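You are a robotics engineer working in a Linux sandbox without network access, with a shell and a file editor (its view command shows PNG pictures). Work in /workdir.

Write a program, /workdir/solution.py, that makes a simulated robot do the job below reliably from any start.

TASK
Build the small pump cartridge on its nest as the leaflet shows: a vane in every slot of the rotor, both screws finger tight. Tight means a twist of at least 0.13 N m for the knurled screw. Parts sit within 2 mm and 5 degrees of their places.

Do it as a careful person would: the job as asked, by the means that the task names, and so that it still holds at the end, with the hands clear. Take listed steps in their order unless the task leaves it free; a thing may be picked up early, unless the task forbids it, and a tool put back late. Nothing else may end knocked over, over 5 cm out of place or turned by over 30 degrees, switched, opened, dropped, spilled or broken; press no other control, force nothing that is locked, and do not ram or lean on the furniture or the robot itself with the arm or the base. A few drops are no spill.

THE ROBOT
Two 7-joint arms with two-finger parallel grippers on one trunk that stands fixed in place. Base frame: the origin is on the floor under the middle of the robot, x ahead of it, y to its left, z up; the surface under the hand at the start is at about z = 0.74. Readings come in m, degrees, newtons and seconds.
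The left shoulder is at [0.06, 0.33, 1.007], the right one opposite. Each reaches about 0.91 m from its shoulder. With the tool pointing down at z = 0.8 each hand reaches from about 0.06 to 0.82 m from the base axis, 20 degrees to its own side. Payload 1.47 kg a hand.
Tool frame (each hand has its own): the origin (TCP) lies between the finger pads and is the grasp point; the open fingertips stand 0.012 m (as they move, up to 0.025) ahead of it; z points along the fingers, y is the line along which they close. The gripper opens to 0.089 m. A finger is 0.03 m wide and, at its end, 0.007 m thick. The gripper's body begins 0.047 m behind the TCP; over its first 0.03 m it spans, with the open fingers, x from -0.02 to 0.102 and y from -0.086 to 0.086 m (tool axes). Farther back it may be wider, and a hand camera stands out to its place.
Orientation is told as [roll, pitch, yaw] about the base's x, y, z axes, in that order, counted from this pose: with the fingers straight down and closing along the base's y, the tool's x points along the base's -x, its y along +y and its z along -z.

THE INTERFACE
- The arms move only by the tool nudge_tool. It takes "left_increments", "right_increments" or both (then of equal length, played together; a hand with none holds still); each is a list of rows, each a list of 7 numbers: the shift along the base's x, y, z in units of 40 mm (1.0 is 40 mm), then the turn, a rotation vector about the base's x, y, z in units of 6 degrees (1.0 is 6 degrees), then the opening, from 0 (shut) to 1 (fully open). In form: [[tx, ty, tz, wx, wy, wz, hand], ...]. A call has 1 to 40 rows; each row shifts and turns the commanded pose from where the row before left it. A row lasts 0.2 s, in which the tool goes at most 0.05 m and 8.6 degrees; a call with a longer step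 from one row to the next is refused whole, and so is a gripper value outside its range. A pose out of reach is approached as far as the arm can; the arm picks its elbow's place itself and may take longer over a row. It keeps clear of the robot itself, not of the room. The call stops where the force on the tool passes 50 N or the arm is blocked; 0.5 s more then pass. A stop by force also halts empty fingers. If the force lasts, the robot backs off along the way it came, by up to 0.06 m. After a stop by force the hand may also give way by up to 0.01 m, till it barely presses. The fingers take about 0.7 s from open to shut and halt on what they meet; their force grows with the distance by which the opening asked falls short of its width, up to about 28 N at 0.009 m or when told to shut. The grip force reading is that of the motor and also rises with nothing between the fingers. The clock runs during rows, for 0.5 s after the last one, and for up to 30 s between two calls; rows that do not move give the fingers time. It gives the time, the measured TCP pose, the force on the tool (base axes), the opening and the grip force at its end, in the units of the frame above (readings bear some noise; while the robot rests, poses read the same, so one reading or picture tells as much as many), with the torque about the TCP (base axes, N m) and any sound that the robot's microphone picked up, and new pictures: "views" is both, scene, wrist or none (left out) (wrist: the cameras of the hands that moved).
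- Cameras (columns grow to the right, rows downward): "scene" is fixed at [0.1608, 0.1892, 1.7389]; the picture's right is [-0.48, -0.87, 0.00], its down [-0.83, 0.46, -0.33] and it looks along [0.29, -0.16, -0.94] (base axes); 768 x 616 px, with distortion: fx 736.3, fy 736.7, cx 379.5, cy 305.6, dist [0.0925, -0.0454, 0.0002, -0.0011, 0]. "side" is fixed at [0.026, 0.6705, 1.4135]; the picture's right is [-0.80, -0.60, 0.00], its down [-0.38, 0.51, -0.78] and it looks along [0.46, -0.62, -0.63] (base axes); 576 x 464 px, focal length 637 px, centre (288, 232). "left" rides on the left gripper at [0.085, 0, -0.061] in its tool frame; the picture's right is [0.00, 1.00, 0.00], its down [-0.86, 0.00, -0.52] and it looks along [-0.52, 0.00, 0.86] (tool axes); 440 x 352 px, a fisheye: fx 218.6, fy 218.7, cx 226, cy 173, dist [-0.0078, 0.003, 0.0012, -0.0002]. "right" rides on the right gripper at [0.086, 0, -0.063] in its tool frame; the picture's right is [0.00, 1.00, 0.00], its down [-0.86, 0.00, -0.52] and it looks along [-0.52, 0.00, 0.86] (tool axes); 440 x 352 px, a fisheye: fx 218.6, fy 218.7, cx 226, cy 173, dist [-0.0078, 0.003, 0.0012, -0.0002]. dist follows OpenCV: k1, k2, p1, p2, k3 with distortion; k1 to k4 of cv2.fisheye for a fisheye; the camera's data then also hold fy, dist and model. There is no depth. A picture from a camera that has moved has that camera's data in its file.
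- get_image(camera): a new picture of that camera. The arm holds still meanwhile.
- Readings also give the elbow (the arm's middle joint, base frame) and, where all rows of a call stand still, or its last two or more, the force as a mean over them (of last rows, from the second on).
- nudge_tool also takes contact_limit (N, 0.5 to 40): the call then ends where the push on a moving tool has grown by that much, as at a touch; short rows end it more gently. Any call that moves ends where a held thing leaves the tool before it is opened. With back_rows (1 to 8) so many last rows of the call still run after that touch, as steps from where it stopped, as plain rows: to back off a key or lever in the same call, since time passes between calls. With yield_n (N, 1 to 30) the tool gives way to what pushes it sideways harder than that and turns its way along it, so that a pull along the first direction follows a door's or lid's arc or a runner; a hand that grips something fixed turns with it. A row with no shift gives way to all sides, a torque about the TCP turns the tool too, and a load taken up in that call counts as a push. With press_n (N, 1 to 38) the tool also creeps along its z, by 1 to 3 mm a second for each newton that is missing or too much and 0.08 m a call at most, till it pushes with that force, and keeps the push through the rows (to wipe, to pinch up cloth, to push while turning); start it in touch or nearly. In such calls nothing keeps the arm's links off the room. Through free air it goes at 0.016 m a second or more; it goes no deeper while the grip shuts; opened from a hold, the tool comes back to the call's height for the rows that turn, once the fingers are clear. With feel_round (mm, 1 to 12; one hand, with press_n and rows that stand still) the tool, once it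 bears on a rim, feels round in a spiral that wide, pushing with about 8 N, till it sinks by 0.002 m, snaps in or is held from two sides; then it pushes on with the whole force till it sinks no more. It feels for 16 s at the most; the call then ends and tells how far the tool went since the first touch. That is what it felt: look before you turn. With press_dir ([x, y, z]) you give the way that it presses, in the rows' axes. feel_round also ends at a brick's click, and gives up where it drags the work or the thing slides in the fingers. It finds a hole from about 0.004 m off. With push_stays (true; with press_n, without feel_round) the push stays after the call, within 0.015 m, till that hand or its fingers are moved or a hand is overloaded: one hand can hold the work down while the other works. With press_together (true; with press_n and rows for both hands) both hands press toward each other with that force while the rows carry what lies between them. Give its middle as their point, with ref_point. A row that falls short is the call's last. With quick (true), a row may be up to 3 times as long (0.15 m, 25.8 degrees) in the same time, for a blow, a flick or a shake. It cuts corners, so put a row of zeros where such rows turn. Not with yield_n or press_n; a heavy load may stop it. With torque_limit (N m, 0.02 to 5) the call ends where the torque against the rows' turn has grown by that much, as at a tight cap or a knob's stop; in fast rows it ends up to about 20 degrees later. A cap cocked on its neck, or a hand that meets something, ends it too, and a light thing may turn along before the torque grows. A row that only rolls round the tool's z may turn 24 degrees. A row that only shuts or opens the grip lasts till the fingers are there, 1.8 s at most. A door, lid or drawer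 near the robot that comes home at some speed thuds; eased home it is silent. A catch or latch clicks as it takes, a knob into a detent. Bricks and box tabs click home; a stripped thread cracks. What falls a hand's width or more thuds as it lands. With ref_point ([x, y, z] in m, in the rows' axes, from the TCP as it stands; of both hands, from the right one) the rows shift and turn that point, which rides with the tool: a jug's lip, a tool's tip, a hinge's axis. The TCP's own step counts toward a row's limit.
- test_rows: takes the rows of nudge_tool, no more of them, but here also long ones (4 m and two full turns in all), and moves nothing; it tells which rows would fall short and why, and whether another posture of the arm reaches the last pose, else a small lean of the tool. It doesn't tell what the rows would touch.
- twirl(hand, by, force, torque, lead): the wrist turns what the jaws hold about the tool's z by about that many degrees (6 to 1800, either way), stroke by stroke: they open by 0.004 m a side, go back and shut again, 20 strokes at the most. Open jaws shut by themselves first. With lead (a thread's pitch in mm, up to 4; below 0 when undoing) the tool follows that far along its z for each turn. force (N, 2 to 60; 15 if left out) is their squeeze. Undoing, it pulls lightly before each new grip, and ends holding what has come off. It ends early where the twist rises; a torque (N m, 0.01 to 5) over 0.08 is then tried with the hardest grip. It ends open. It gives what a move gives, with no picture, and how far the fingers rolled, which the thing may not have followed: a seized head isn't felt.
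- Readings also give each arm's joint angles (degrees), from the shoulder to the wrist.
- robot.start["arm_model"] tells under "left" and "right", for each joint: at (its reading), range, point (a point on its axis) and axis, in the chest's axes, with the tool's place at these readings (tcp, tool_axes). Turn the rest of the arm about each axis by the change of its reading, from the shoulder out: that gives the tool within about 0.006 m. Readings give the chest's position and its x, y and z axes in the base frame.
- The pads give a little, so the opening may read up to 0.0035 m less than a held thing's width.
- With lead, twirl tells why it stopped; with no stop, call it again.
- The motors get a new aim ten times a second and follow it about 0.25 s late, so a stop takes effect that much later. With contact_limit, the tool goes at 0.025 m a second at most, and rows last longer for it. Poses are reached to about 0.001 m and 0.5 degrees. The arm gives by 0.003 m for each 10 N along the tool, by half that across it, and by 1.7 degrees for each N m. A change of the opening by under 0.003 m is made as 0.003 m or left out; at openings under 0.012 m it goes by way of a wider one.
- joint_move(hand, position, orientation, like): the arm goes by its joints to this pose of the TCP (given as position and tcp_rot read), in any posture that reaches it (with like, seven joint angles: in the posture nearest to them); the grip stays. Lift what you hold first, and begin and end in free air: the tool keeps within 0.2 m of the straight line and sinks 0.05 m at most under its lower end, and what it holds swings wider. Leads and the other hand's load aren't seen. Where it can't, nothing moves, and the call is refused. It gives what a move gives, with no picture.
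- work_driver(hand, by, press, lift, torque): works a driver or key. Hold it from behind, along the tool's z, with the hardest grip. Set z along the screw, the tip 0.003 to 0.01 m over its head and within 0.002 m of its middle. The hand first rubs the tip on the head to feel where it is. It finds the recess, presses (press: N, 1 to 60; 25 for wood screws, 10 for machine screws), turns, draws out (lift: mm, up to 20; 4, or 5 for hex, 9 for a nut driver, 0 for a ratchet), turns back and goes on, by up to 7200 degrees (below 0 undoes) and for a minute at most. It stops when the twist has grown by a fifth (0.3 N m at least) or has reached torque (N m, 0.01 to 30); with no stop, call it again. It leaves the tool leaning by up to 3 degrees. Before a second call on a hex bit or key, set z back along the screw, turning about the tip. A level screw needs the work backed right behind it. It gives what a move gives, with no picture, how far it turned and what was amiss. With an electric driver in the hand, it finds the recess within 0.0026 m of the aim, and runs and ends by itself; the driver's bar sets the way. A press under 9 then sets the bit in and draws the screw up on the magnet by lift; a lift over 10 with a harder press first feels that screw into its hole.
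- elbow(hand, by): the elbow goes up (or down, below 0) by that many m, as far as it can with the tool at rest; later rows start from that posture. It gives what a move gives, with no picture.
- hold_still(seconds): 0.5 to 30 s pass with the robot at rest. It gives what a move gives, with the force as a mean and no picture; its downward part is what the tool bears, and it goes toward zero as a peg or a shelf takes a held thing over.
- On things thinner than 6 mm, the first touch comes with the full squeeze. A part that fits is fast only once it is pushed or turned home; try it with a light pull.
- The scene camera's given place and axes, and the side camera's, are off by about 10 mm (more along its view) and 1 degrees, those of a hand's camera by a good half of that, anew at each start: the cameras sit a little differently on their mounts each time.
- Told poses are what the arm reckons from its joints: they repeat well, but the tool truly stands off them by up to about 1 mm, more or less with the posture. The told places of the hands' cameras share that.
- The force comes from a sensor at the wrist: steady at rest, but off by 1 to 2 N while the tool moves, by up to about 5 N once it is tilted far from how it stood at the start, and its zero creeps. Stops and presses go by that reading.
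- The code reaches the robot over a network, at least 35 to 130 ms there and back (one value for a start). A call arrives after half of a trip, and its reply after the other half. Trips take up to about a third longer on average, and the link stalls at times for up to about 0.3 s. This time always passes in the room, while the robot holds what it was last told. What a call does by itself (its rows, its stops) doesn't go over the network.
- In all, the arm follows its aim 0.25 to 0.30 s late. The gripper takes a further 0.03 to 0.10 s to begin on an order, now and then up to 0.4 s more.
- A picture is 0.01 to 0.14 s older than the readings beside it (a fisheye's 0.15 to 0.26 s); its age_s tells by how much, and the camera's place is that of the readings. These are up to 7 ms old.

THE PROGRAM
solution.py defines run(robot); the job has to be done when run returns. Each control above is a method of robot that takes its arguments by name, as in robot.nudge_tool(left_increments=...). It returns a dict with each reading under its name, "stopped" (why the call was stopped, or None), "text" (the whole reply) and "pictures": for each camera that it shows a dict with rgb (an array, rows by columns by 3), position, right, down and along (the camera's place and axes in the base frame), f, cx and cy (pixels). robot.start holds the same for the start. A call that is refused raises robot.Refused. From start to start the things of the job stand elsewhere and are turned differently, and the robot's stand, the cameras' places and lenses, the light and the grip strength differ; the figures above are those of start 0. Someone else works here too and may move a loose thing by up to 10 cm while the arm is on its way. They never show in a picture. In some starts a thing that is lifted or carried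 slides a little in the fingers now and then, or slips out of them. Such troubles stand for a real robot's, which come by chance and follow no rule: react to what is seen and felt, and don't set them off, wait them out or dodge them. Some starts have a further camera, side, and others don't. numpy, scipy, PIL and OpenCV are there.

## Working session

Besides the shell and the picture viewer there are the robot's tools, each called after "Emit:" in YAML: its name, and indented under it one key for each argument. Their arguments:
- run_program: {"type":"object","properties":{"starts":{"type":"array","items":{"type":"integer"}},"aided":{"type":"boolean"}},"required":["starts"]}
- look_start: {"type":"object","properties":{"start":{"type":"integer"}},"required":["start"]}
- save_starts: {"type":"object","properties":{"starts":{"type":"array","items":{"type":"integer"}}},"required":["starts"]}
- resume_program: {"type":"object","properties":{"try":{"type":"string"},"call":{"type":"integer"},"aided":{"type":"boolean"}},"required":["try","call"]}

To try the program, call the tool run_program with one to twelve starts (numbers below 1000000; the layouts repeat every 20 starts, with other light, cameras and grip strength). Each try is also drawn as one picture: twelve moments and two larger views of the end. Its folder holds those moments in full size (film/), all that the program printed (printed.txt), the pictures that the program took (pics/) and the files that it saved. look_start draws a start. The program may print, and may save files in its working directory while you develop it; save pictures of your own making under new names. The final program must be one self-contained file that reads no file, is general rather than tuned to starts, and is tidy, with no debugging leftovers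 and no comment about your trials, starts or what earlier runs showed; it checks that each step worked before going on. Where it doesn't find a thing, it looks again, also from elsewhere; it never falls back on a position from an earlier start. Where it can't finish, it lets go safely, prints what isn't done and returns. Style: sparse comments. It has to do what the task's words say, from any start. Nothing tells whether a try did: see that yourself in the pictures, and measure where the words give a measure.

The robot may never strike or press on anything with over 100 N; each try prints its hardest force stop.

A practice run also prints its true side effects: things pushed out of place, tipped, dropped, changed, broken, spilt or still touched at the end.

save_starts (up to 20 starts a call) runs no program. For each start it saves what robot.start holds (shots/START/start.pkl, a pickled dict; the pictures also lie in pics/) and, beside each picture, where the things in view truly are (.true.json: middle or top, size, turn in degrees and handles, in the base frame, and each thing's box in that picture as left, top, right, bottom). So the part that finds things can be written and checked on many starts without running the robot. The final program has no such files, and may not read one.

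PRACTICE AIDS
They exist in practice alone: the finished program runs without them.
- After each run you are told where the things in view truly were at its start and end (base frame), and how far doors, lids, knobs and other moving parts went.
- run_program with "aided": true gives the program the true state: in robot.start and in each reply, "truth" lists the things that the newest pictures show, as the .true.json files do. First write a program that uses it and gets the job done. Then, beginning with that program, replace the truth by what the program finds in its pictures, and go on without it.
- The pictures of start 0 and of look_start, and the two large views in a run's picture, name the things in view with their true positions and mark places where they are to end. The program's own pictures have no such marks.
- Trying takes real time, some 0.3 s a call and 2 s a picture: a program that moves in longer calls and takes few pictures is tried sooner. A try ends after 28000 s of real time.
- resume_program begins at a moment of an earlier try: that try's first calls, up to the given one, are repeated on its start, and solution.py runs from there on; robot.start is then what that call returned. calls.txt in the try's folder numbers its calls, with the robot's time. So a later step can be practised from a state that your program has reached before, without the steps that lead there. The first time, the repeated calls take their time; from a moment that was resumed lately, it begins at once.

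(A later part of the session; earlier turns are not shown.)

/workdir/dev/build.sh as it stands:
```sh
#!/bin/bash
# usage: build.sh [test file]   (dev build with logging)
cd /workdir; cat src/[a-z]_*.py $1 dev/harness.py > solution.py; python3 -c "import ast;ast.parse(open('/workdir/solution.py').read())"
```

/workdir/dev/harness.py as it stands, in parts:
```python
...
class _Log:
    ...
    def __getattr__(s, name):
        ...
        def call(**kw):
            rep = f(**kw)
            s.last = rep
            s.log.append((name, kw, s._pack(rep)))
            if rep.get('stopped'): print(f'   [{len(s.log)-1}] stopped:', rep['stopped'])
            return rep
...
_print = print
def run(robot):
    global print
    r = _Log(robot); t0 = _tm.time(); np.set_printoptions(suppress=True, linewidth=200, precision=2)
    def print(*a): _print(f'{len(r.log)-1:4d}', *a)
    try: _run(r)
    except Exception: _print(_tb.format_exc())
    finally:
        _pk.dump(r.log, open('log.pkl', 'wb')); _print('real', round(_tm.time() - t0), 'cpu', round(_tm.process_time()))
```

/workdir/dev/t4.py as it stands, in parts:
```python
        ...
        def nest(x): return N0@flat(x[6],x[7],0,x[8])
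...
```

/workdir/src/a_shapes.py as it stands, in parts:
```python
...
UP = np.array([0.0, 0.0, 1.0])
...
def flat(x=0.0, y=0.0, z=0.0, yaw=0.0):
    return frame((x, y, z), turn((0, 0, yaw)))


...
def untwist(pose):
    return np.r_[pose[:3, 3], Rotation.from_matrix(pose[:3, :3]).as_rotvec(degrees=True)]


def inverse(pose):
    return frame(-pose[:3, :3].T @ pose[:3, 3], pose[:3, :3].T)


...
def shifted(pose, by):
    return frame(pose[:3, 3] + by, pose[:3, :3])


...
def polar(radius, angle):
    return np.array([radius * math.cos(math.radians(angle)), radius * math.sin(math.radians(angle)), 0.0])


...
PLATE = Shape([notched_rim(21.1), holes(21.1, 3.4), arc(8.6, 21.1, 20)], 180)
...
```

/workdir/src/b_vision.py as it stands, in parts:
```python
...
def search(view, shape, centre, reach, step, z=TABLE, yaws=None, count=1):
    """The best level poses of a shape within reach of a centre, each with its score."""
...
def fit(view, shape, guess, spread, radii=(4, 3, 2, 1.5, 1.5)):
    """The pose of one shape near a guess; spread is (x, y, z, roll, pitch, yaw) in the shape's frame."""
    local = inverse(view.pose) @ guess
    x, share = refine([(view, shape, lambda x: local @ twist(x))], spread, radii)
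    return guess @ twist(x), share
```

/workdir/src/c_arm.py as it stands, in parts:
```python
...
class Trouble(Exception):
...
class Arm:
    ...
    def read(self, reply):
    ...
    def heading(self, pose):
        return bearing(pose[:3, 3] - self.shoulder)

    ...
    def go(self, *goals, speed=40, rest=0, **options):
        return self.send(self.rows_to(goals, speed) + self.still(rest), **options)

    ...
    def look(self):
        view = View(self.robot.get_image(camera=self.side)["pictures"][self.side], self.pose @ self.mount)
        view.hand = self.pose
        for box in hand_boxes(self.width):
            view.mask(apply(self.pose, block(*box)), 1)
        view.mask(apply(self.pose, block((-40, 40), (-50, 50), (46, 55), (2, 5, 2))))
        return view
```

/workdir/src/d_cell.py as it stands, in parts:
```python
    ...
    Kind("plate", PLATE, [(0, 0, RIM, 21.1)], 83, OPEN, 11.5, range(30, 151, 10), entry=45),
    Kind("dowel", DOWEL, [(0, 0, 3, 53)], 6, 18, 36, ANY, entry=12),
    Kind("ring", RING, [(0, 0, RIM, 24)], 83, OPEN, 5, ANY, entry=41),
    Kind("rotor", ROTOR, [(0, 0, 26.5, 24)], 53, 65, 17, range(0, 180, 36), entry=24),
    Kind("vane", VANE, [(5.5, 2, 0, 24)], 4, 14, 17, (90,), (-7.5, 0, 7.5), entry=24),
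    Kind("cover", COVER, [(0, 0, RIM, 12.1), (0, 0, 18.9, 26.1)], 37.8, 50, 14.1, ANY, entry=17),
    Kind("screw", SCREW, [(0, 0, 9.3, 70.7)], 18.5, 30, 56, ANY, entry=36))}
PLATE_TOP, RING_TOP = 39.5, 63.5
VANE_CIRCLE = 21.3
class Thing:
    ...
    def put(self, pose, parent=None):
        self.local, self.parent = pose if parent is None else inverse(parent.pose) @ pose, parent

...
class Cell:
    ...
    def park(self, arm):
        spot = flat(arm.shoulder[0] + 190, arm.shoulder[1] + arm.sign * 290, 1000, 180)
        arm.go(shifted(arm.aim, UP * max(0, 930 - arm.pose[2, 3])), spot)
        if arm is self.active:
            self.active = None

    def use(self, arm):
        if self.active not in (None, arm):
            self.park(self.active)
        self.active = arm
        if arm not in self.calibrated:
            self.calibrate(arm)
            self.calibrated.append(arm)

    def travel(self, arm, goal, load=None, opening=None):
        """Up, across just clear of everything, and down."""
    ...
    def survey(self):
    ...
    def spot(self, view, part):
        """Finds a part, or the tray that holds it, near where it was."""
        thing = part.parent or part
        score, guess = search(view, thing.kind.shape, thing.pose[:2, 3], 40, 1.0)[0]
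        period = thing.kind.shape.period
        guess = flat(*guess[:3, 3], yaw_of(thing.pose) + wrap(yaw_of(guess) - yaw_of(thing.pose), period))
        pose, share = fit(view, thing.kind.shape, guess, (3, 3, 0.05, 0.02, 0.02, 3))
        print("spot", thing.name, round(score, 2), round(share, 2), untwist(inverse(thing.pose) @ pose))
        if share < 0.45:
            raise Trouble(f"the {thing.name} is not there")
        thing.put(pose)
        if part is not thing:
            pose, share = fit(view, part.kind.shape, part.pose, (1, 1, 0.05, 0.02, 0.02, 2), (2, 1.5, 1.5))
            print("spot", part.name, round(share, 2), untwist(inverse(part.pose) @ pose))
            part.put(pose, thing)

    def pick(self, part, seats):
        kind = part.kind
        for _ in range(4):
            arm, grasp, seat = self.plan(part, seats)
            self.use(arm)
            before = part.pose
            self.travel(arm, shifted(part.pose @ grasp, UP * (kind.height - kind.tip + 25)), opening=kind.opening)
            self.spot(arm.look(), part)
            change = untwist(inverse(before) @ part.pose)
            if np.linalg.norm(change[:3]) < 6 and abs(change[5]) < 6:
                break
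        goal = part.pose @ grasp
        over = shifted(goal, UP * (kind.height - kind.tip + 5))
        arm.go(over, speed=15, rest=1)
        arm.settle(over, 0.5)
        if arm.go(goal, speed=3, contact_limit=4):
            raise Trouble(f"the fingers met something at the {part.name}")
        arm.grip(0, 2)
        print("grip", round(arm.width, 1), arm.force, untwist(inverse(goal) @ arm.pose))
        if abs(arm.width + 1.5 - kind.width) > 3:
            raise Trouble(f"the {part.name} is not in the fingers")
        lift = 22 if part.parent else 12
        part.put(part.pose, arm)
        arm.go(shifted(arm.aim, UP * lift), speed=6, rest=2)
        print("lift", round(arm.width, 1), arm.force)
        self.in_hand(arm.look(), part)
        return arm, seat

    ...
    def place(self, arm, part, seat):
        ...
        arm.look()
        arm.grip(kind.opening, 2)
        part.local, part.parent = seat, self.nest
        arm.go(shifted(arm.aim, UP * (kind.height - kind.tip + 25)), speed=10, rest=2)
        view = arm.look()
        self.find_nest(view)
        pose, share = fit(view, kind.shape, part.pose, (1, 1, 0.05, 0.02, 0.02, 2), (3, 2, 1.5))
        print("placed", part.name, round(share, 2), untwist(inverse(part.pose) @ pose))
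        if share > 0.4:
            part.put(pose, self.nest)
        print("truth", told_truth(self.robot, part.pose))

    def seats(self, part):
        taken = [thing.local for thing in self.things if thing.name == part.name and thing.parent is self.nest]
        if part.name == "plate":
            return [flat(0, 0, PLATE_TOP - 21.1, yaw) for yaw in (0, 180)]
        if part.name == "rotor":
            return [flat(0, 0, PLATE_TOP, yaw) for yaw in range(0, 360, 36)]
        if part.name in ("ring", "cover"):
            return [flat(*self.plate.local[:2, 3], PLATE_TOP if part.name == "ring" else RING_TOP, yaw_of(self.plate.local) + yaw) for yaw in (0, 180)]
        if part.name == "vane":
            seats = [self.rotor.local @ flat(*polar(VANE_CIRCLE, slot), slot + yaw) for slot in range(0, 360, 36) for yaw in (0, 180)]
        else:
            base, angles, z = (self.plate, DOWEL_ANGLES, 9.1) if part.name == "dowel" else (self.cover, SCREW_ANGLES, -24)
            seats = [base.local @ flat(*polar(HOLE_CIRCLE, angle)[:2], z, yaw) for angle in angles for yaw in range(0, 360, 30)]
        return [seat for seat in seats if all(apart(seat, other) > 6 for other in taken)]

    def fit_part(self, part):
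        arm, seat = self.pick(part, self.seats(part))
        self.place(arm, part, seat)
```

View /workdir/v/a.png

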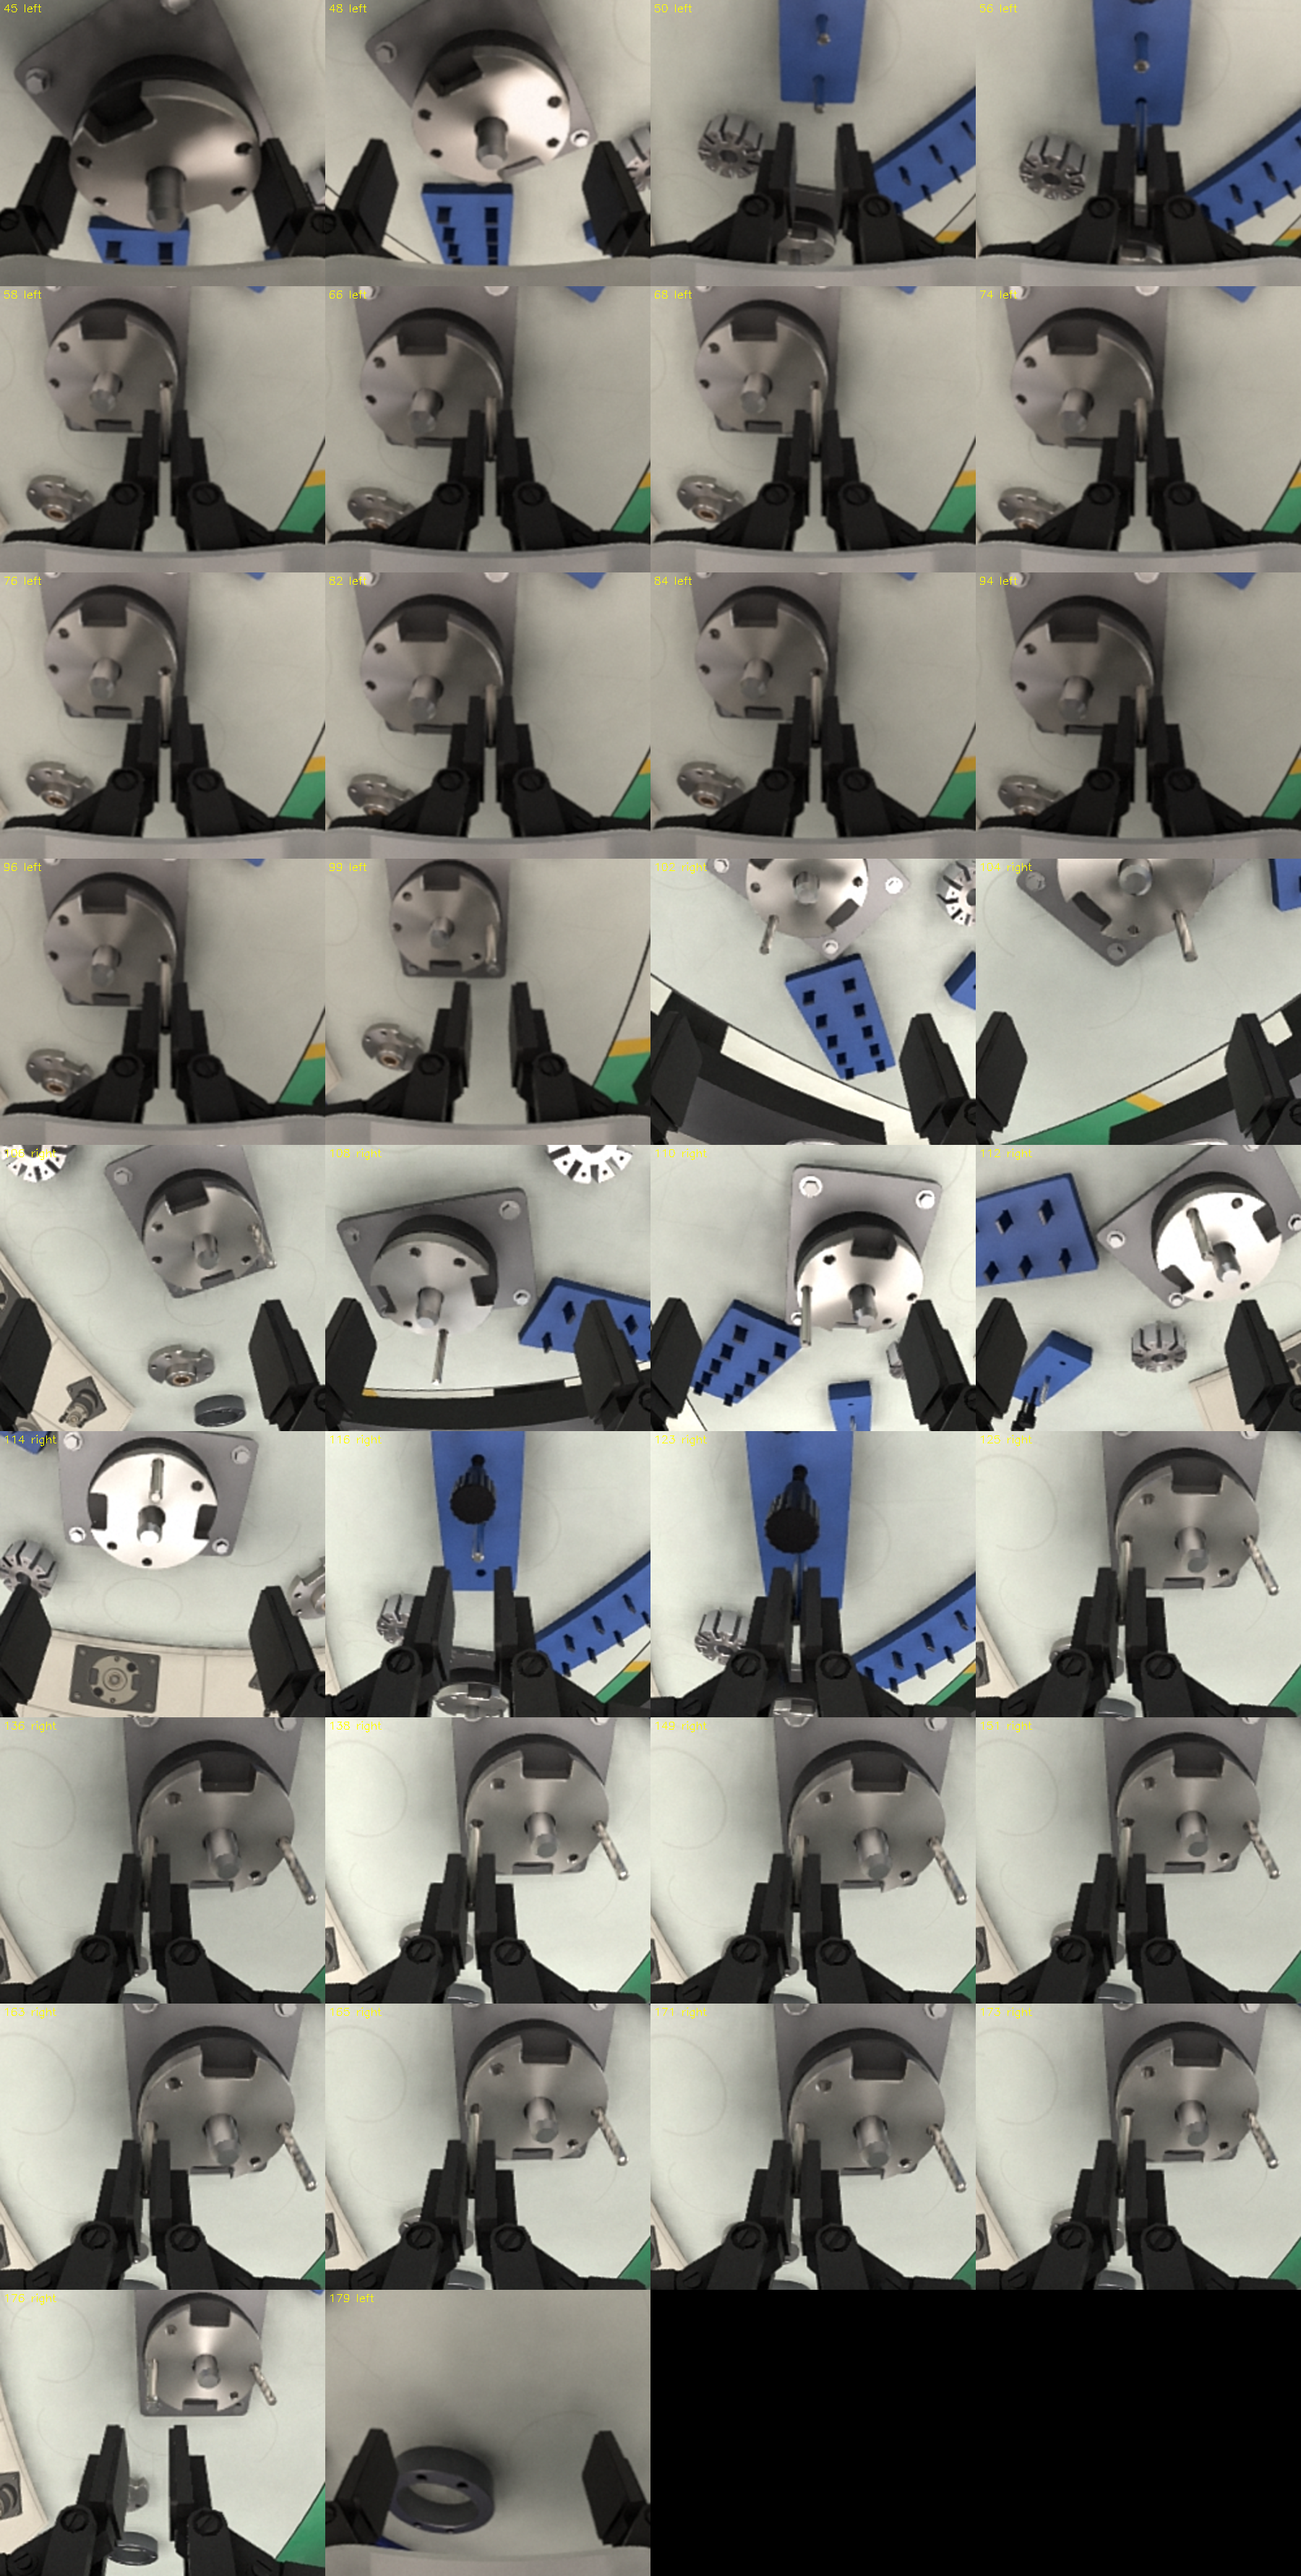

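```bash
cd /workdir; python3 - <<'E'
p='src/d_cell.py'; s=open(p).read()
s=s.replace('PLATE_TOP, RING_TOP = 39.5, 63.5','PLATE_TOP, RING_TOP = 40.0, 64.0')
s=s.replace('ANY, entry=12)','ANY, entry=9)').replace('ANY, entry=41)','ANY, entry=44)').replace('ANY, entry=17)','ANY, entry=20)')
s=s.replace('DOWEL_ANGLES, 9.1)','DOWEL_ANGLES, 12.1)')
s=s.replace('''        if share < 0.45:
            raise Trouble(f"the {thing.name} is not there")
        thing.put(pose)
''','''        if share < 0.45:
            return False
        thing.put(pose)
''').replace('''            part.put(pose, thing)

''','''            part.put(pose, thing)
        return True

    def seek(self, arm, thing):
        self.travel(arm, shifted(arm.aim, UP * 90 - polar(40, arm.heading(arm.aim))))
        score, pose = search(arm.look(), thing.kind.shape, thing.pose[:2, 3], 130, 1.3)[0]
        print("seek", score, untwist(pose))
        thing.put(pose)

''').replace('''            self.spot(arm.look(), part)
''','''            if not self.spot(arm.look(), part):
                self.seek(arm, part.parent or part)
                continue
''').replace('''        if share > 0.4:
            part.put(pose, self.nest)
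''','''        if share > 0.4:
            part.put(pose, self.nest)
        if part.name == "dowel":
            pose, share = fit(view, PLATE, self.plate.pose, (1, 1, 0.05, 0.02, 0.02, 2), (3, 2, 1.5))
            print("plate", round(share, 2), untwist(inverse(self.nest.pose) @ pose))
            self.plate.put(pose, self.nest)
''').replace('-2.5\n','-2\n')
open(p,'w').write(s)
p='dev/harness.py'; s=open(p).read()
s=s.replace("""if rep.get('stopped'): print(f'   [{len(s.log)-1}] stopped:', rep['stopped'])""","""if rep.get('stopped') and 'as was asked' not in rep['stopped']: print('   STOP', rep['stopped'])""")
s=s.replace("""        _pk.dump(r.log""","""        _print('.\\n' * 0, end=''); _pk.dump(r.log""")
open(p,'w').write(s)
E
cat > dev/x3.py <<'E'

def run(robot):
    c = Cell(robot)
    for a in c.arms: c.park(a)
    c.survey()
    if c.pin_tray.pose[1, 0] > 0: c.pin_tray.put(c.pin_tray.pose @ flat(yaw=180))
    c.use(c.arms[1])
    c.use(c.arms[0])
    for p in [c.plate, *c.dowels, c.ring, c.rotor, *c.vanes, c.cover, *c.screws]:
        c.fit_part(p)
        if p.name == 'screw':
            a = c.active
            g = flat(*p.pose[:2, 3], p.pose[2, 3] + 56 + 24.8, a.heading(p.pose) + a.sign * 180)
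            c.travel(a, shifted(g, UP * 25)); a.look()
            a.go(g, speed=3, contact_limit=4)
            for k in range(3):
                a.read(robot.twirl(hand=a.side, by=1080, force=15, torque=0.2, lead=1.0)); print(a.reply['text']); a.aim = a.pose
                a.look()
            a.go(shifted(a.aim, UP * 40)); a.look()
E
dev/build.sh dev/x3.py
```

```text
(no output)
```

Emit:
run_program:
  starts: [0,7]
  aided: true

```text
start 0: the program ran to its end; ended at 484 s after 279 calls; force stops 0; side effects: none; picture: runs/008_start0/film.png
truly, at the start (base frame, m): outlet plate middle [0.439, 0.147, 0.75], turned -46.0 degrees; small cam ring middle [0.578, 0.389, 0.752], turned 142.0 degrees; slotted rotor middle [0.582, -0.06, 0.752], turned 71.0 degrees; small vane middle [0.412, -0.025, 0.757], turned -28.0 degrees; small vane middle [0.396, -0.055, 0.757], turned -28.0 degrees; small vane middle [0.38, -0.085, 0.757], turned -28.0 degrees; small vane middle [0.364, -0.115, 0.757], turned -28.0 degrees; small vane middle [0.348, -0.145, 0.757], turned -28.0 degrees; small vane middle [0.447, -0.044, 0.757], turned -28.0 degrees; small vane middle [0.431, -0.074, 0.757], turned -28.0 degrees; small vane middle [0.415, -0.104, 0.757], turned -28.0 degrees; small vane middle [0.399, -0.134, 0.757], turned -28.0 degrees; small vane middle [0.383, -0.164, 0.757], turned -28.0 degrees; inlet cover middle [0.587, 0.235, 0.753], turned -130.0 degrees; short dowel middle [0.531, -0.146, 0.771], turned -76.0 degrees; short dowel middle [0.541, -0.185, 0.771], turned -76.0 degrees
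truly, at the end (base frame, m): outlet plate middle [0.5, 0.05, 0.77], turned -91.0 degrees; small cam ring middle [0.5, 0.05, 0.792], turned 91.0 degrees; slotted rotor middle [0.5, 0.05, 0.792], turned 89.0 degrees; small vane middle [0.377, 0.017, 0.742], turned -37.0 degrees; small vane middle [0.396, -0.055, 0.757], turned -28.0 degrees; small vane middle [0.38, -0.085, 0.757], turned -28.0 degrees; small vane middle [0.364, -0.115, 0.757], turned -28.0 degrees; small vane middle [0.348, -0.145, 0.757], turned -28.0 degrees; small vane middle [0.488, 0.067, 0.792], turned -54.0 degrees; small vane middle [0.514, 0.069, 0.792], turned 53.0 degrees; small vane middle [0.486, 0.032, 0.792], turned 53.0 degrees; small vane middle [0.499, 0.029, 0.792], turned -93.0 degrees; small vane middle [0.5, 0.071, 0.792], turned -92.0 degrees; inlet cover middle [0.587, 0.235, 0.753], turned -130.0 degrees; short dowel middle [0.432, 0.003, 0.743], turned 34.0 degrees; short dowel middle [0.536, 0.05, 0.797], turned -61.0 degrees
  0.16] [0.  0.  0.1]
 249    push [-0.36  0.04  4.08] [ 0.   0.1 -0.1] [-0.02 -0.01  0.  ]
 250 in [ 0.17  0.53 18.78  0.1   0.1   0.16] [-0.1  0.2 -0.2]
 251 down [0.07 0.63 7.68 0.1  0.1  0.16] [-0.2 -0.3  0.1] 3.6
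 255 nest 0.99 [-0.07  0.02  0.    0.    0.   -0.01]
 255 placed vane 0.86 [-0.28  0.88 -0.   -0.   -0.   -0.01]
 255 truth [('vane', [0.499, 0.029, 0.792], -93.0, 0, [0.78, 0.804])]
 255 plan vane ('left', 7.1, 0, 0, 0, 19.5, 5.2, 209, 120)
 257 spot vane tray 0.64 0.96 [-0.21  0.19 -0.    0.    0.    0.09]
 257 spot vane 0.82 [-0.16  0.03 -0.   -0.   -0.    0.02]
 260 grip 3.6 [ 0.3 -0.1  0.3] [ 0.21  0.14  0.38 -0.   -0.1  -0.19]
 261 lift 3.6 [ 0.  -0.1 -0.2]
 262 held vane 1.0 [ 0.73  0.01  0.03  0.    0.01 -0.01] [  0.44  -0.13 -41.87   0.     0.11   0.18]
 264 held vane 1.0 [ 0.12 -0.03  0.01 -0.    0.    0.02] [ -0.16  -0.17 -41.9   -0.     0.1    0.21]
 264 nest 0.82 [ 0.18 -0.11  0.   -0.   -0.    0.07]
 265 over [-0.26 -0.12 26.77 -0.1   0.1   0.19] [-0.2  0.2  0. ]
 266 in [-0.26 -0.12 19.37 -0.1   0.1   0.19] [0.  0.1 0. ]
 267 down [-0.26  0.28  8.47 -0.1   0.1   0.19] [ 0.5 -0.2  0. ] 3.6
 271 nest 0.9 [ 0.08 -0.11  0.   -0.   -0.    0.07]
 271 placed vane 0.91 [-0.52  0.12 -0.   -0.   -0.   -0.06]
 271 truth [('vane', [0.5, 0.071, 0.792], -92.0, 0, [0.78, 0.804])]
 271 plan vane ('left', 7.1, 0, 0, 0, 18.0, 4.7, 197, 159)
 273 spot vane tray 0.86 0.98 [ 0.09  0.01  0.   -0.    0.    0.02]
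 273 spot vane 0.86 [ 0.03  0.2   0.   -0.   -0.   -0.13]
 276 grip 3.6 [ 0.2  0.  -0.1] [-0.21  0.17  0.28  0.   -0.    0.04]
 277 lift 3.6 [ 0.   0.1 -0.2]
 278 held vane 0.2 [ 0.07 -0.55  0.    0.    0.    0.05] [  0.28  -0.71 -41.8    0.     0.     0.01]
 279    STOP stopped in row 5 (left hand): the held thing left the tool; the commanded pose is now the measured one
Traceback (most recent call last):
  File "solution.py", line 918, in run
    try: _run(r)
         ~~~~^^^
  File "solution.py", line 879, in run
    c.fit_part(p)
    ~~~~~~~~~~^^^
  File "solution.py", line 869, in fit_part
    self.place(arm, part, seat)
    ~~~~~~~~~~^^^^^^^^^^^^^^^^^
  File "solution.py", line 818, in place
    self.travel(arm, hand(kind.entry + 8), part)
    ~~~~~~~~~~~^^^^^^^^^^^^^^^^^^^^^^^^^^^^^^^^^
  File "solution.py", line 647, in travel
    raise Trouble(f"the {arm.side} hand did not get there {arm.miss(goal)}")
<run_path>.Trouble: the left hand did not get there (np.float64(113.05562516852346), np.float64(24.384044769244223))

real 355 cpu 35

start 7: the program ran to its end; ended at 248 s after 137 calls; force stops 0; side effects: none; picture: runs/008_start7/film.png
truly, at the start (base frame, m): outlet plate middle [0.604, 0.1, 0.75], turned -120.0 degrees; small cam ring middle [0.445, 0.275, 0.752], turned -139.0 degrees; slotted rotor middle [0.407, -0.061, 0.752], turned 58.0 degrees; small vane middle [0.447, -0.151, 0.757], turned -15.0 degrees; small vane middle [0.438, -0.184, 0.757], turned -15.0 degrees; small vane middle [0.429, -0.217, 0.757], turned -15.0 degrees; small vane middle [0.42, -0.25, 0.757], turned -15.0 degrees; small vane middle [0.412, -0.283, 0.757], turned -15.0 degrees; small vane middle [0.485, -0.162, 0.757], turned -15.0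 degrees; small vane middle [0.477, -0.195, 0.757], turned -15.0 degrees; small vane middle [0.468, -0.227, 0.757], turned -15.0 degrees; small vane middle [0.459, -0.26, 0.757], turned -15.0 degrees; small vane middle [0.45, -0.293, 0.757], turned -15.0 degrees; inlet cover middle [0.602, 0.35, 0.753], turned -61.0 degrees; short dowel middle [0.573, -0.206, 0.771], turned -100.0 degrees; short dowel middle [0.566, -0.245, 0.771], turned -100.0 degrees
truly, at the end (base frame, m): outlet plate middle [0.55, 0.0, 0.77], turned -90.0 degrees; small cam ring middle [0.549, 0.0, 0.792], turned -90.0 degrees; slotted rotor middle [0.404, -0.069, 0.752], turned 52.0 degrees; small vane middle [0.447, -0.151, 0.757], turned -15.0 degrees; small vane middle [0.438, -0.184, 0.757], turned -15.0 degrees; small vane middle [0.429, -0.217, 0.757], turned -15.0 degrees; small vane middle [0.42, -0.25, 0.757], turned -15.0 degrees; small vane middle [0.412, -0.283, 0.757], turned -15.0 degrees; small vane middle [0.485, -0.162, 0.757], turned -15.0 degrees; small vane middle [0.477, -0.195, 0.757], turned -15.0 degrees; small vane middle [0.468, -0.227, 0.757], turned -15.0 degrees; small vane middle [0.459, -0.26, 0.757], turned -15.0 degrees; small vane middle [0.45, -0.293, 0.757], turned -15.0 degrees; inlet cover middle [0.602, 0.35, 0.753], turned -61.0 degrees; short dowel middle [0.514, 0.0, 0.798], turned -90.0 degrees; short dowel middle [0.585, 0.0, 0.798], turned -94.0 degrees
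05 -0.   -0.   -0.    0.18]
  98 over [-0.01  0.09 11.5  -0.   -0.2  -0.22] [0.  0.  0.6]
  99 in [ 0.09  0.39  4.   -0.   -0.2  -0.22] [0.3 0.  0.5]
 100 down [ 0.09  0.79 -0.3  -0.   -0.2  -0.22] [-0.9 -0.2  4.2] 6.0
 104 nest 0.98 [-0.06  0.04  0.   -0.   -0.    0.06]
 104 placed dowel 0.7 [-0.41  1.08  0.   -0.   -0.    0.  ]
 104 plate 0.72 [-0.81  0.07 18.9  -0.   -0.   -0.44]
 104 truth [('dowel', [0.585, 0.0, 0.797], -90.0, 0, [0.771, 0.824])]
 104 plan ring ('left', 7.1, 50, 0, 0, 15.0, 15.0, 98, 174)
 107 spot ring 0.69 0.74 [-3.02  1.59  0.01  0.   -0.    1.5 ]
 113 grip 83.6 [-0.3 -0.3 -0.2] [ 0.25  0.81 -0.4  -0.1  -0.2  -0.11]
 114 lift 83.6 [-0.1 -0.1 -4.8]
 115 held ring 0.64 [-0.13  0.8  -0.28  0.41  0.23 -0.68] [  0.22  -0.16 -19.18   0.49   0.27 -50.57]
 117 held ring 0.65 [-0.86 -0.3  -0.02 -1.    0.31  0.77] [ -0.56   0.31 -19.19  -0.3    0.99 -49.79]
 117 nest 0.87 [-0.   -0.15  0.    0.    0.   -0.16]
 123 over [-0.35 -0.09 45.7  -0.04 -0.05  0.05] [-0.2  0.2 -4.9]
 124 in [ 0.17  0.14 38.8   0.04 -0.11  0.05] [-0.1 -0.1 -5.2]
 125 down [-0.16  0.02 -0.3  -0.04 -0.05  0.05] [-0.7  0.9  0.4] 83.6
 129 nest 0.92 [-0.01 -0.25  0.    0.    0.    0.02]
 129 placed ring 0.68 [ 0.67  1.18 -0.   -0.    0.   -0.04]
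 129 truth [('plate', [0.55, 0.0, 0.77], -90.0, 0, [0.759, 0.78]), ('ring', [0.549, 0.0, 0.792], -90.0, 0, [0.78, 0.804])]
 129 plan rotor ('left', 5.9, 90, 0, 0, 20.0, 6.0, 162, 178)
 131 spot rotor 0.63 0.83 [-0.62 -3.23  0.    0.   -0.   -2.87]
 134 grip 53.2 [-0.1  0.2  0.6] [ 0.02  0.22 -0.55  0.2  -0.1  -0.13]
 135 lift 53.2 [-0.1 -0.2 -2.5]
 136 held rotor 0.76 [-0.25  0.08  0.05  0.33 -0.11 -0.17] [ -0.01  -0.1  -38.14  -0.07  -0.43 -90.04]
 137    STOP stopped in row 7 (left hand): the held thing left the tool; the commanded pose is now the measured one
Traceback (most recent call last):
  File "solution.py", line 918, in run
    try: _run(r)
         ~~~~^^^
  File "solution.py", line 879, in run
    c.fit_part(p)
    ~~~~~~~~~~^^^
  File "solution.py", line 869, in fit_part
    self.place(arm, part, seat)
    ~~~~~~~~~~^^^^^^^^^^^^^^^^^
  File "solution.py", line 818, in place
    self.travel(arm, hand(kind.entry + 8), part)
    ~~~~~~~~~~~^^^^^^^^^^^^^^^^^^^^^^^^^^^^^^^^^
  File "solution.py", line 647, in travel
    raise Trouble(f"the {arm.side} hand did not get there {arm.miss(goal)}")
<run_path>.Trouble: the left hand did not get there (np.float64(135.4191597392341), np.float64(28.159918551181118))

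real 180 cpu 29
```

```bash
cd /workdir; sed -n 20,200p runs/008_start0/printed.txt | grep -v " nest " | cut -c1-170
```

```text
  55 spot dowel 0.45 [ 0.16  0.12  0.   -0.    0.    0.  ]
  59 grip 6.0 [-0.2  0.   0.1] [ 1.   -0.03 -0.13  0.   -0.    0.2 ]
  60 lift 6.0 [-0.3  0.1 -0.3]
  61 held dowel 0.5 [ 1.45  0.04  0.1  -0.01  0.32 -0.  ] [  0.45   0.08 -60.4   -0.01   0.32  -0.2 ]
  63 held dowel 0.5 [ 1.32  0.02  0.09 -0.01  0.29  0.  ] [  0.31   0.06 -60.41  -0.     0.29  -0.2 ]
  65 over [ 0.28  0.   10.59  0.2  -0.1  -0.18] [-0.1  0.1 -0.1]
  66    push [ 0.39 -0.67  5.09] [ 0.2 -0.1  0.3] [-0.01 -0.01  0.  ]
  67    push [ 0.26 -0.66  5.09] [0.1 0.3 0.4] [-0.06 -0.01 -0.01]
  68    push [ 0.25 -0.8   5.09] [0.  0.  0.5] [-0.02 -0.02  0.  ]
  68 in [ 0.88  0.5   9.09  0.2  -0.1  -0.18] [-0.1  0.1  0.4]
  68 down [ 0.88  0.5   9.09  0.2  -0.1  -0.18] [-0.1  0.1  0.4] 6.0
  71 held dowel 0.5 [ 1.31  0.02  0.09 -0.    0.29  0.  ] [  0.31   0.05 -60.41  -0.     0.29  -0.2 ]
  73 over [ 0.46  0.3  11.09  0.3  -0.1  -0.22] [-0.2  0.1  0. ]
  74    push [ 0.28 -0.55  5.09] [-0.1 -0.1  0.1] [-0.01 -0.03 -0.01]
  75    push [ 0.3  -0.54  5.09] [0.2 0.1 0.1] [-0.03 -0.03 -0.01]
  76    push [-0.23 -0.15  4.99] [-0.2  0.4  0.6] [-0.05 -0.06 -0.01]
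  76 in [ 0.26 -0.22  8.99  0.   -0.1   0.18] [-0.4  0.5  0.6]
  76 down [ 0.26 -0.22  8.99  0.   -0.1   0.18] [-0.4  0.5  0.6] 6.0
  79 held dowel 0.5 [ 1.32  0.04  0.09 -0.01  0.29  0.  ] [  0.31   0.08 -60.41  -0.01   0.29  -0.2 ]
  86 over [ 0.24 -0.33 12.08  0.   -0.1   0.13] [-0.1  0.  -0.1]
  87    push [0.47 0.26 5.09] [-0.1  0.1  0.2] [-0.03 -0.07 -0.01]
  88    push [0.78 0.05 5.09] [0.1 0.  0.3] [-0.01 -0.03 -0.01]
  89    push [ 0.97 -0.15  5.09] [-0.1  0.2  0.4] [-0.04 -0.04 -0.01]
  89 in [ 0.24  0.97  9.08  0.   -0.1   0.13] [-0.2  0.2  0.3]
  89 down [ 0.24  0.97  9.08  0.   -0.1   0.13] [-0.2  0.2  0.3] 6.0
  92 held dowel 0.5 [ 1.34  0.03  0.09 -0.01  0.29 -0.  ] [  0.33   0.06 -60.41  -0.01   0.29  -0.2 ]
  93 over [-0.16  0.18 10.48  0.   -0.1   0.09] [-0.2  0.4 -0.3]
  94    push [ 0.58 -0.23  5.09] [ 0.2 -0.2  0.4] [-0.05 -0.02  0.  ]
  95    push [ 0.55 -0.21  5.09] [ 0.2 -0.3  0.2] [-0.03 -0.02 -0.01]
  96    push [0.13 0.03 5.09] [0.1 0.  0.7] [-0.07 -0.03 -0.01]
  96 in [ 0.14  0.18  9.08  0.   -0.1   0.09] [-0.1  0.4  0.4]
  96 down [ 0.14  0.18  9.08  0.   -0.1   0.09] [-0.1  0.4  0.4] 6.0
 102 placed dowel 0.5 [ 0.17 -0.23 -0.    0.    0.    0.  ]
 102 plate 0.83 [-0.48  0.4  18.91  0.    0.   -0.49]
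 102 truth []
 102 plan dowel ('left', 7.0, 180, 0, 0, 14.5, 10.3, 150, 150)
 104 spot pin tray 0.78 1.0 [ 7.57  0.19 -0.    0.   -0.    0.13]
 104 spot dowel 0.64 [-0.39  0.37  0.    0.   -0.    0.  ]
 104 plan dowel ('right', 7.2, 180, 0, 0, 14.7, 10.3, 273, 279)
 107 spot pin tray 0.83 1.0 [ 1.36 -0.42  0.    0.   -0.   -0.14]
 107 spot dowel 0.66 [-0.35 -0.22  0.    0.   -0.    0.  ]
 115 grip 6.0 [0.1 0.1 0.1] [-0.41 -0.71  0.76  0.1  -0.    0.11]
 116 lift 6.0 [ 0.4  0.  -0.2]
 117 held dowel 1.0 [ 0.04  0.51  0.   -0.05  0.    0.  ] [  0.36   0.09 -61.4   -0.     0.08 179.89]
 119 held dowel 0.5 [ 0.79  0.2  -0.06 -0.02  0.17 -0.  ] [ -0.39   0.4  -61.46  -0.27   0.12 179.89]
 120 over [ 0.26  0.52 11.78  0.2  -0.1   0.2 ] [0.4 0.2 0.2]
 121    push [-0.45  0.92  3.48] [-1.   0.5  0.7] [-0.04  0.1   0.01]
 122    push [0.27 0.86 3.88] [-1.1  0.8  0.7] [-0.05  0.13  0.01]
 123 in [-1.09  0.55  7.68 -0.   -0.    0.  ] [-1.8 -0.5  5.2]
 124    push [ 0.05 -0.28  1.38] [ 1.7  1.1 -3.9] [0.01 0.08 0.01]
 124 down [ 0.16 -0.31 -0.61 -0.2   0.1   0.  ] [-0.1  0.6  1.3] 6.0
 128 placed dowel 0.75 [ 0.32 -0.42 -0.    0.    0.    0.  ]
 128 plate 0.7 [-0.44  0.47 18.91  0.    0.   -0.51]
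 128 truth [('dowel', [0.536, 0.05, 0.797], -60.0, 0, [0.771, 0.824])]
 128 plan ring ('left', 6.4, 260, 0, 0, 15.0, 15.0, 39, 22)
 131 spot ring 0.72 0.75 [-2.48 -6.1   0.01 -0.   -0.   -2.34]
 131 plan ring ('left', 4.4, 260, 0, 0, 15.0, 15.0, 36, 22)
 133 spot ring 0.75 0.73 [ 0.19  0.11  0.   -0.    0.   -0.02]
 136 grip 84.0 [-1.6  1.   0.3] [-0.12  0.09 -0.2   0.1   0.   -0.22]
 137 lift 84.0 [ 0.   0.6 -5.3]
 138 held ring 0.52 [-0.21 -0.01 -0.14 -0.22 -0.19 -0.5 ] [  0.17  -0.32 -19.23  -0.08  -0.24  99.72]
 140 held ring 0.57 [ 0.59  0.93 -0.56 -1.52  0.44  0.87] [ -0.84   0.1  -19.79  -1.58  -1.25 100.58]
 147 over [ 0.38 -0.45 46.73 -0.04  0.15  0.02] [ 0.1  0.4 -5.3]
 148 in [ 0.47  0.35 38.83 -0.04  0.15  0.02] [ 0.2  0.4 -5.3]
 149    push [0.14 0.23 4.63] [0.2 0.2 1.6] [-0.08  0.01 -0.01]
 150    push [0.22 0.2  4.63] [ 0.4 -0.4  2.4] [-0.08  0.05  0.  ]
 151    push [0.27 0.15 4.63] [-0.4  0.5  1.9] [0.   0.01 0.  ]
 151 down [ 0.08 -0.36  2.63 -0.04  0.15  0.02] [-0.2  0.9 -3.4] 84.0
 155 placed ring 0.74 [-0.72 -1.25  0.01  0.    0.    1.44]
 155 truth [('plate', [0.5, 0.05, 0.77], -91.0, 0, [0.759, 0.78]), ('ring', [0.501, 0.049, 0.792], 91.0, 0, [0.78, 0.804])]
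 155 plan rotor ('left', 6.3, 126, 0, 0, 20.0, 6.0, 163, 177)
 157 spot rotor 0.56 0.76 [ 0.51 -2.35  0.    0.    0.   -1.  ]
 163 grip 53.2 [0.2 0.4 0. ] [-0.31  0.03  0.15  0.2  -0.1   0.  ]
 164 lift 53.2 [ 0.1  0.1 -3.2]
 165 held rotor 0.65 [-0.13  0.06 -0.03  0.2  -0.38  1.56] [   0.37   -0.1   -38.93   -0.53   -0.6  -124.44]
 167 held rotor 0.75 [-0.14  0.1  -0.11 -0.44  0.47 -1.4 ] [   0.54   -0.04  -39.04   -0.26    0.15 -125.85]
 171 over [ 0.45 -0.03 26.14  0.1  -0.04 -0.11] [ 0.   0.1 -3.1]
 172 in [ 0.26  0.03 18.64  0.1  -0.04 -0.11] [ 0.2  0.  -2.7]
 173 down [-0.12 -0.16  8.14  0.1  -0.04 -0.11] [ 0.1  0.1 -2.8] 53.199999999999996
 177 placed rotor 0.72 [-0.13 -0.29  0.    0.    0.   -0.13]
 177 truth [('plate', [0.5, 0.05, 0.77], -91.0, 0, [0.759, 0.78]), ('ring', [0.5, 0.049, 0.792], 91.0, 0, [0.78, 0.804]), ('rotor', [0.5, 0.05, 0.792], 89.0, 0, [0.78, 0.
 177 plan vane ('left', 7.6, 0, 0, 0, 13.2, 5.2, 197, 157)
 179 spot vane tray 0.66 0.97 [ 2.25  2.13 -0.   -0.    0.   -1.05]
 179 spot vane 0.95 [-0.41  0.25 -0.   -0.   -0.    0.05]
 184 grip 3.6 [ 0.1  0.2 -0.2] [-0.31  0.22 -0.22 -0.1   0.1   0.1 ]
 185 lift 3.6 [ 0.  -0.1 -0.4]
 186 held vane 1.0 [ 0.08  0.    0.   -0.    0.    0.01] [  0.46  -0.15 -41.3    0.1   -0.1   -0.09]
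 188 held vane 1.0 [ 0.16  0.    0.01 -0.    0.    0.  ] [  0.54  -0.15 -41.29   0.1   -0.1   -0.09]
 192 over [-0.44 -0.09 27.07  0.1   0.1  -0.08] [ 0.   0.2 -0.1]
 193 in [-0.26  0.15 19.67  0.1   0.1  -0.08] [ 0.4  0.  -0.2]
 194 down [-0.08 -0.11  7.77  0.1   0.1  -0.08] [ 0.1  0.  -0.1] 3.6
 198 placed vane 0.5 [-0.43 -0.17 -0.    0.   -0.   -0.01]
 198 truth [('vane', [0.487, 0.067, 0.792], -53.0, 0, [0.78, 0.804])]
 198 plan vane ('left', 7.0, 0, 0, 0, 18.0, 5.2, 199, 264)
 200 spot vane tray 0.68 0.99 [-0.15  0.1  -0.    0.    0.   -0.09]
 200 spot vane 0.95 [-0.32  0.18 -0.   -0.   -0.   -0.18]
 205 grip 3.6 [0.3 0.3 0.2] [-0.11 -0.37  0.48 -0.2  -0.1   0.12]
 206 lift 3.6 [ 0.   0.2 -0.2]
 207 held vane 0.75 [ 0.35  0.    0.02 -0.    0.01  0.  ] [  0.39   0.52 -41.99   0.2    0.11  -0.11]
 209 held vane 0.5 [ 0.51 -0.    0.02  0.    0.01 -0.  ] [  0.54   0.52 -41.98   0.2    0.11  -0.12]
 215 over [-0.18 -0.05 26.97  0.2  -0.   -0.08] [ 0.3  0.  -0.1]
 216 in [ 0.18  0.47 18.87  0.2  -0.   -0.18] [ 0.4 -0.6  0.2]
 217 down [ 0.12  0.19  8.47 -0.2  -0.1  -0.09] [ 1.7 -1.1 -0.6] 3.6
 221 placed vane 0.5 [ 0.66 -0.01  0.    0.    0.    0.15]
 221 truth [('vane', [0.513, 0.069, 0.792], 54.0, 0, [0.78, 0.804])]
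 221 plan vane ('left', 7.0, 0, 0, 0, 18.0, 5.2, 203, 269)
 223 spot vane tray 0.67 0.98 [ 0.42 -0.   -0.    0.   -0.    0.03]
 223 spot vane 0.77 [-0.21 -0.03 -0.    0.   -0.   -0.02]
 226 grip 3.6 [0.1 0.2 0.4] [ 0.35 -0.39  0.48 -0.1  -0.1   0.02]
 227 lift 3.6 [ 0.   0.1 -0.2]
 228 held vane 1.0 [-0.03 -0.09  0.    0.    0.   -0.01] [ -0.45   0.37 -42.     0.1    0.1   -0.03]
 230 held vane 0.67 [ 0.18  0.17  0.01 -0.    0.   -0.01] [ -0.25   0.64 -41.99   0.1    0.1   -0.04]
 231 over [ 0.13  0.01 26.08  0.1   0.2   0.15] [ 0.  -0.1 -0.1]
 232 in [-0.09  0.04 19.58  0.2   0.2   0.15] [ 1.1 -1.   0.5]
 233 down [ 0.01 -0.26  9.08  0.2   0.2   0.15] [ 0.6 -0.9  1.7] 3.6
 237 placed vane 0.55 [-0.54 -0.52 -0.    0.   -0.    0.19]
 237 truth [('vane', [0.486, 0.032, 0.792], 52.0, 0, [0.78, 0.804])]
 237 plan vane ('left', 7.2, 0, 0, 0, 18.0, 5.2, 206, 124)
 239 spot vane tray 0.67 0.98 [-0.15 -0.23  0.    0.   -0.   -0.02]
 239 spot vane 0.86 [-0.24 -0.14 -0.    0.   -0.    0.03]
 242 grip 3.6 [ 0.  -0.1  0.1] [ 0.59  0.21 -0.12 -0.1   0.2  -0.  ]
 243 lift 3.6 [-0.2  0.  -0.1]
 244 held vane 1.0 [ 0.66  0.    0.03 -0.    0.01  0.01] [  0.21  -0.14 -41.37   0.1   -0.19   0.01]
 246 held vane 0.5 [ 0.79  0.    0.04 -0.    0.01  0.01] [  0.34  -0.14 -41.37   0.1   -0.19   0.02]
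 248 over [ 0.27  0.03 25.98  0.1   0.1   0.16] [0.  0.  0.1]
 249    push [-0.36  0.04  4.08] [ 0.   0.1 -0.1] [-0.02 -0.01  0.  ]
 250 in [ 0.17  0.53 18.78  0.1   0.1   0.16] [-0.1  0.2 -0.2]
 251 down [0.07 0.63 7.68 0.1  0.1  0.16] [-0.2 -0.3  0.1] 3.6
 255 placed vane 0.86 [-0.28  0.88 -0.   -0.   -0.   -0.01]
 255 truth [('vane', [0.499, 0.029, 0.792], -93.0, 0, [0.78, 0.804])]
 255 plan vane ('left', 7.1, 0, 0, 0, 19.5, 5.2, 209, 120)
 257 spot vane tray 0.64 0.96 [-0.21  0.19 -0.    0.    0.    0.09]
 257 spot vane 0.82 [-0.16  0.03 -0.   -0.   -0.    0.02]
 260 grip 3.6 [ 0.3 -0.1  0.3] [ 0.21  0.14  0.38 -0.   -0.1  -0.19]
 261 lift 3.6 [ 0.  -0.1 -0.2]
 262 held vane 1.0 [ 0.73  0.01  0.03  0.    0.01 -0.01] [  0.44  -0.13 -41.87   0.     0.11   0.18]
 264 held vane 1.0 [ 0.12 -0.03  0.01 -0.    0.    0.02] [ -0.16  -0.17 -41.9   -0.     0.1    0.21]
 265 over [-0.26 -0.12 26.77 -0.1   0.1   0.19] [-0.2  0.2  0. ]
 266 in [-0.26 -0.12 19.37 -0.1   0.1   0.19] [0.  0.1 0. ]
 267 down [-0.26  0.28  8.47 -0.1   0.1   0.19] [ 0.5 -0.2  0. ] 3.6
 271 placed vane 0.91 [-0.52  0.12 -0.   -0.   -0.   -0.06]
 271 truth [('vane', [0.5, 0.071, 0.792], -92.0, 0, [0.78, 0.804])]
 271 plan vane ('left', 7.1, 0, 0, 0, 18.0, 4.7, 197, 159)
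 273 spot vane tray 0.86 0.98 [ 0.09  0.01  0.   -0.    0.    0.02]
 273 spot vane 0.86 [ 0.03  0.2   0.   -0.   -0.   -0.13]
 276 grip 3.6 [ 0.2  0.  -0.1] [-0.21  0.17  0.28  0.   -0.    0.04]
 277 lift 3.6 [ 0.   0.1 -0.2]
 278 held vane 0.2 [ 0.07 -0.55  0.    0.    0.    0.05] [  0.28  -0.71 -41.8    0.     0.     0.01]
 279    STOP stopped in row 5 (left hand): the held thing left the tool; the commanded pose is now the measured one
Traceback (most recent call last):
  File "solution.py", line 918, in run
    try: _run(r)
         ~~~~^^^
  File "solution.py", line 879, in run
    c.fit_part(p)
    ~~~~~~~~~~^^^
  File "solution.py", line 869, in fit_part
    self.place(arm, part, seat)
    ~~~~~~~~~~^^^^^^^^^^^^^^^^^
  File "solution.py", line 818, in place
```

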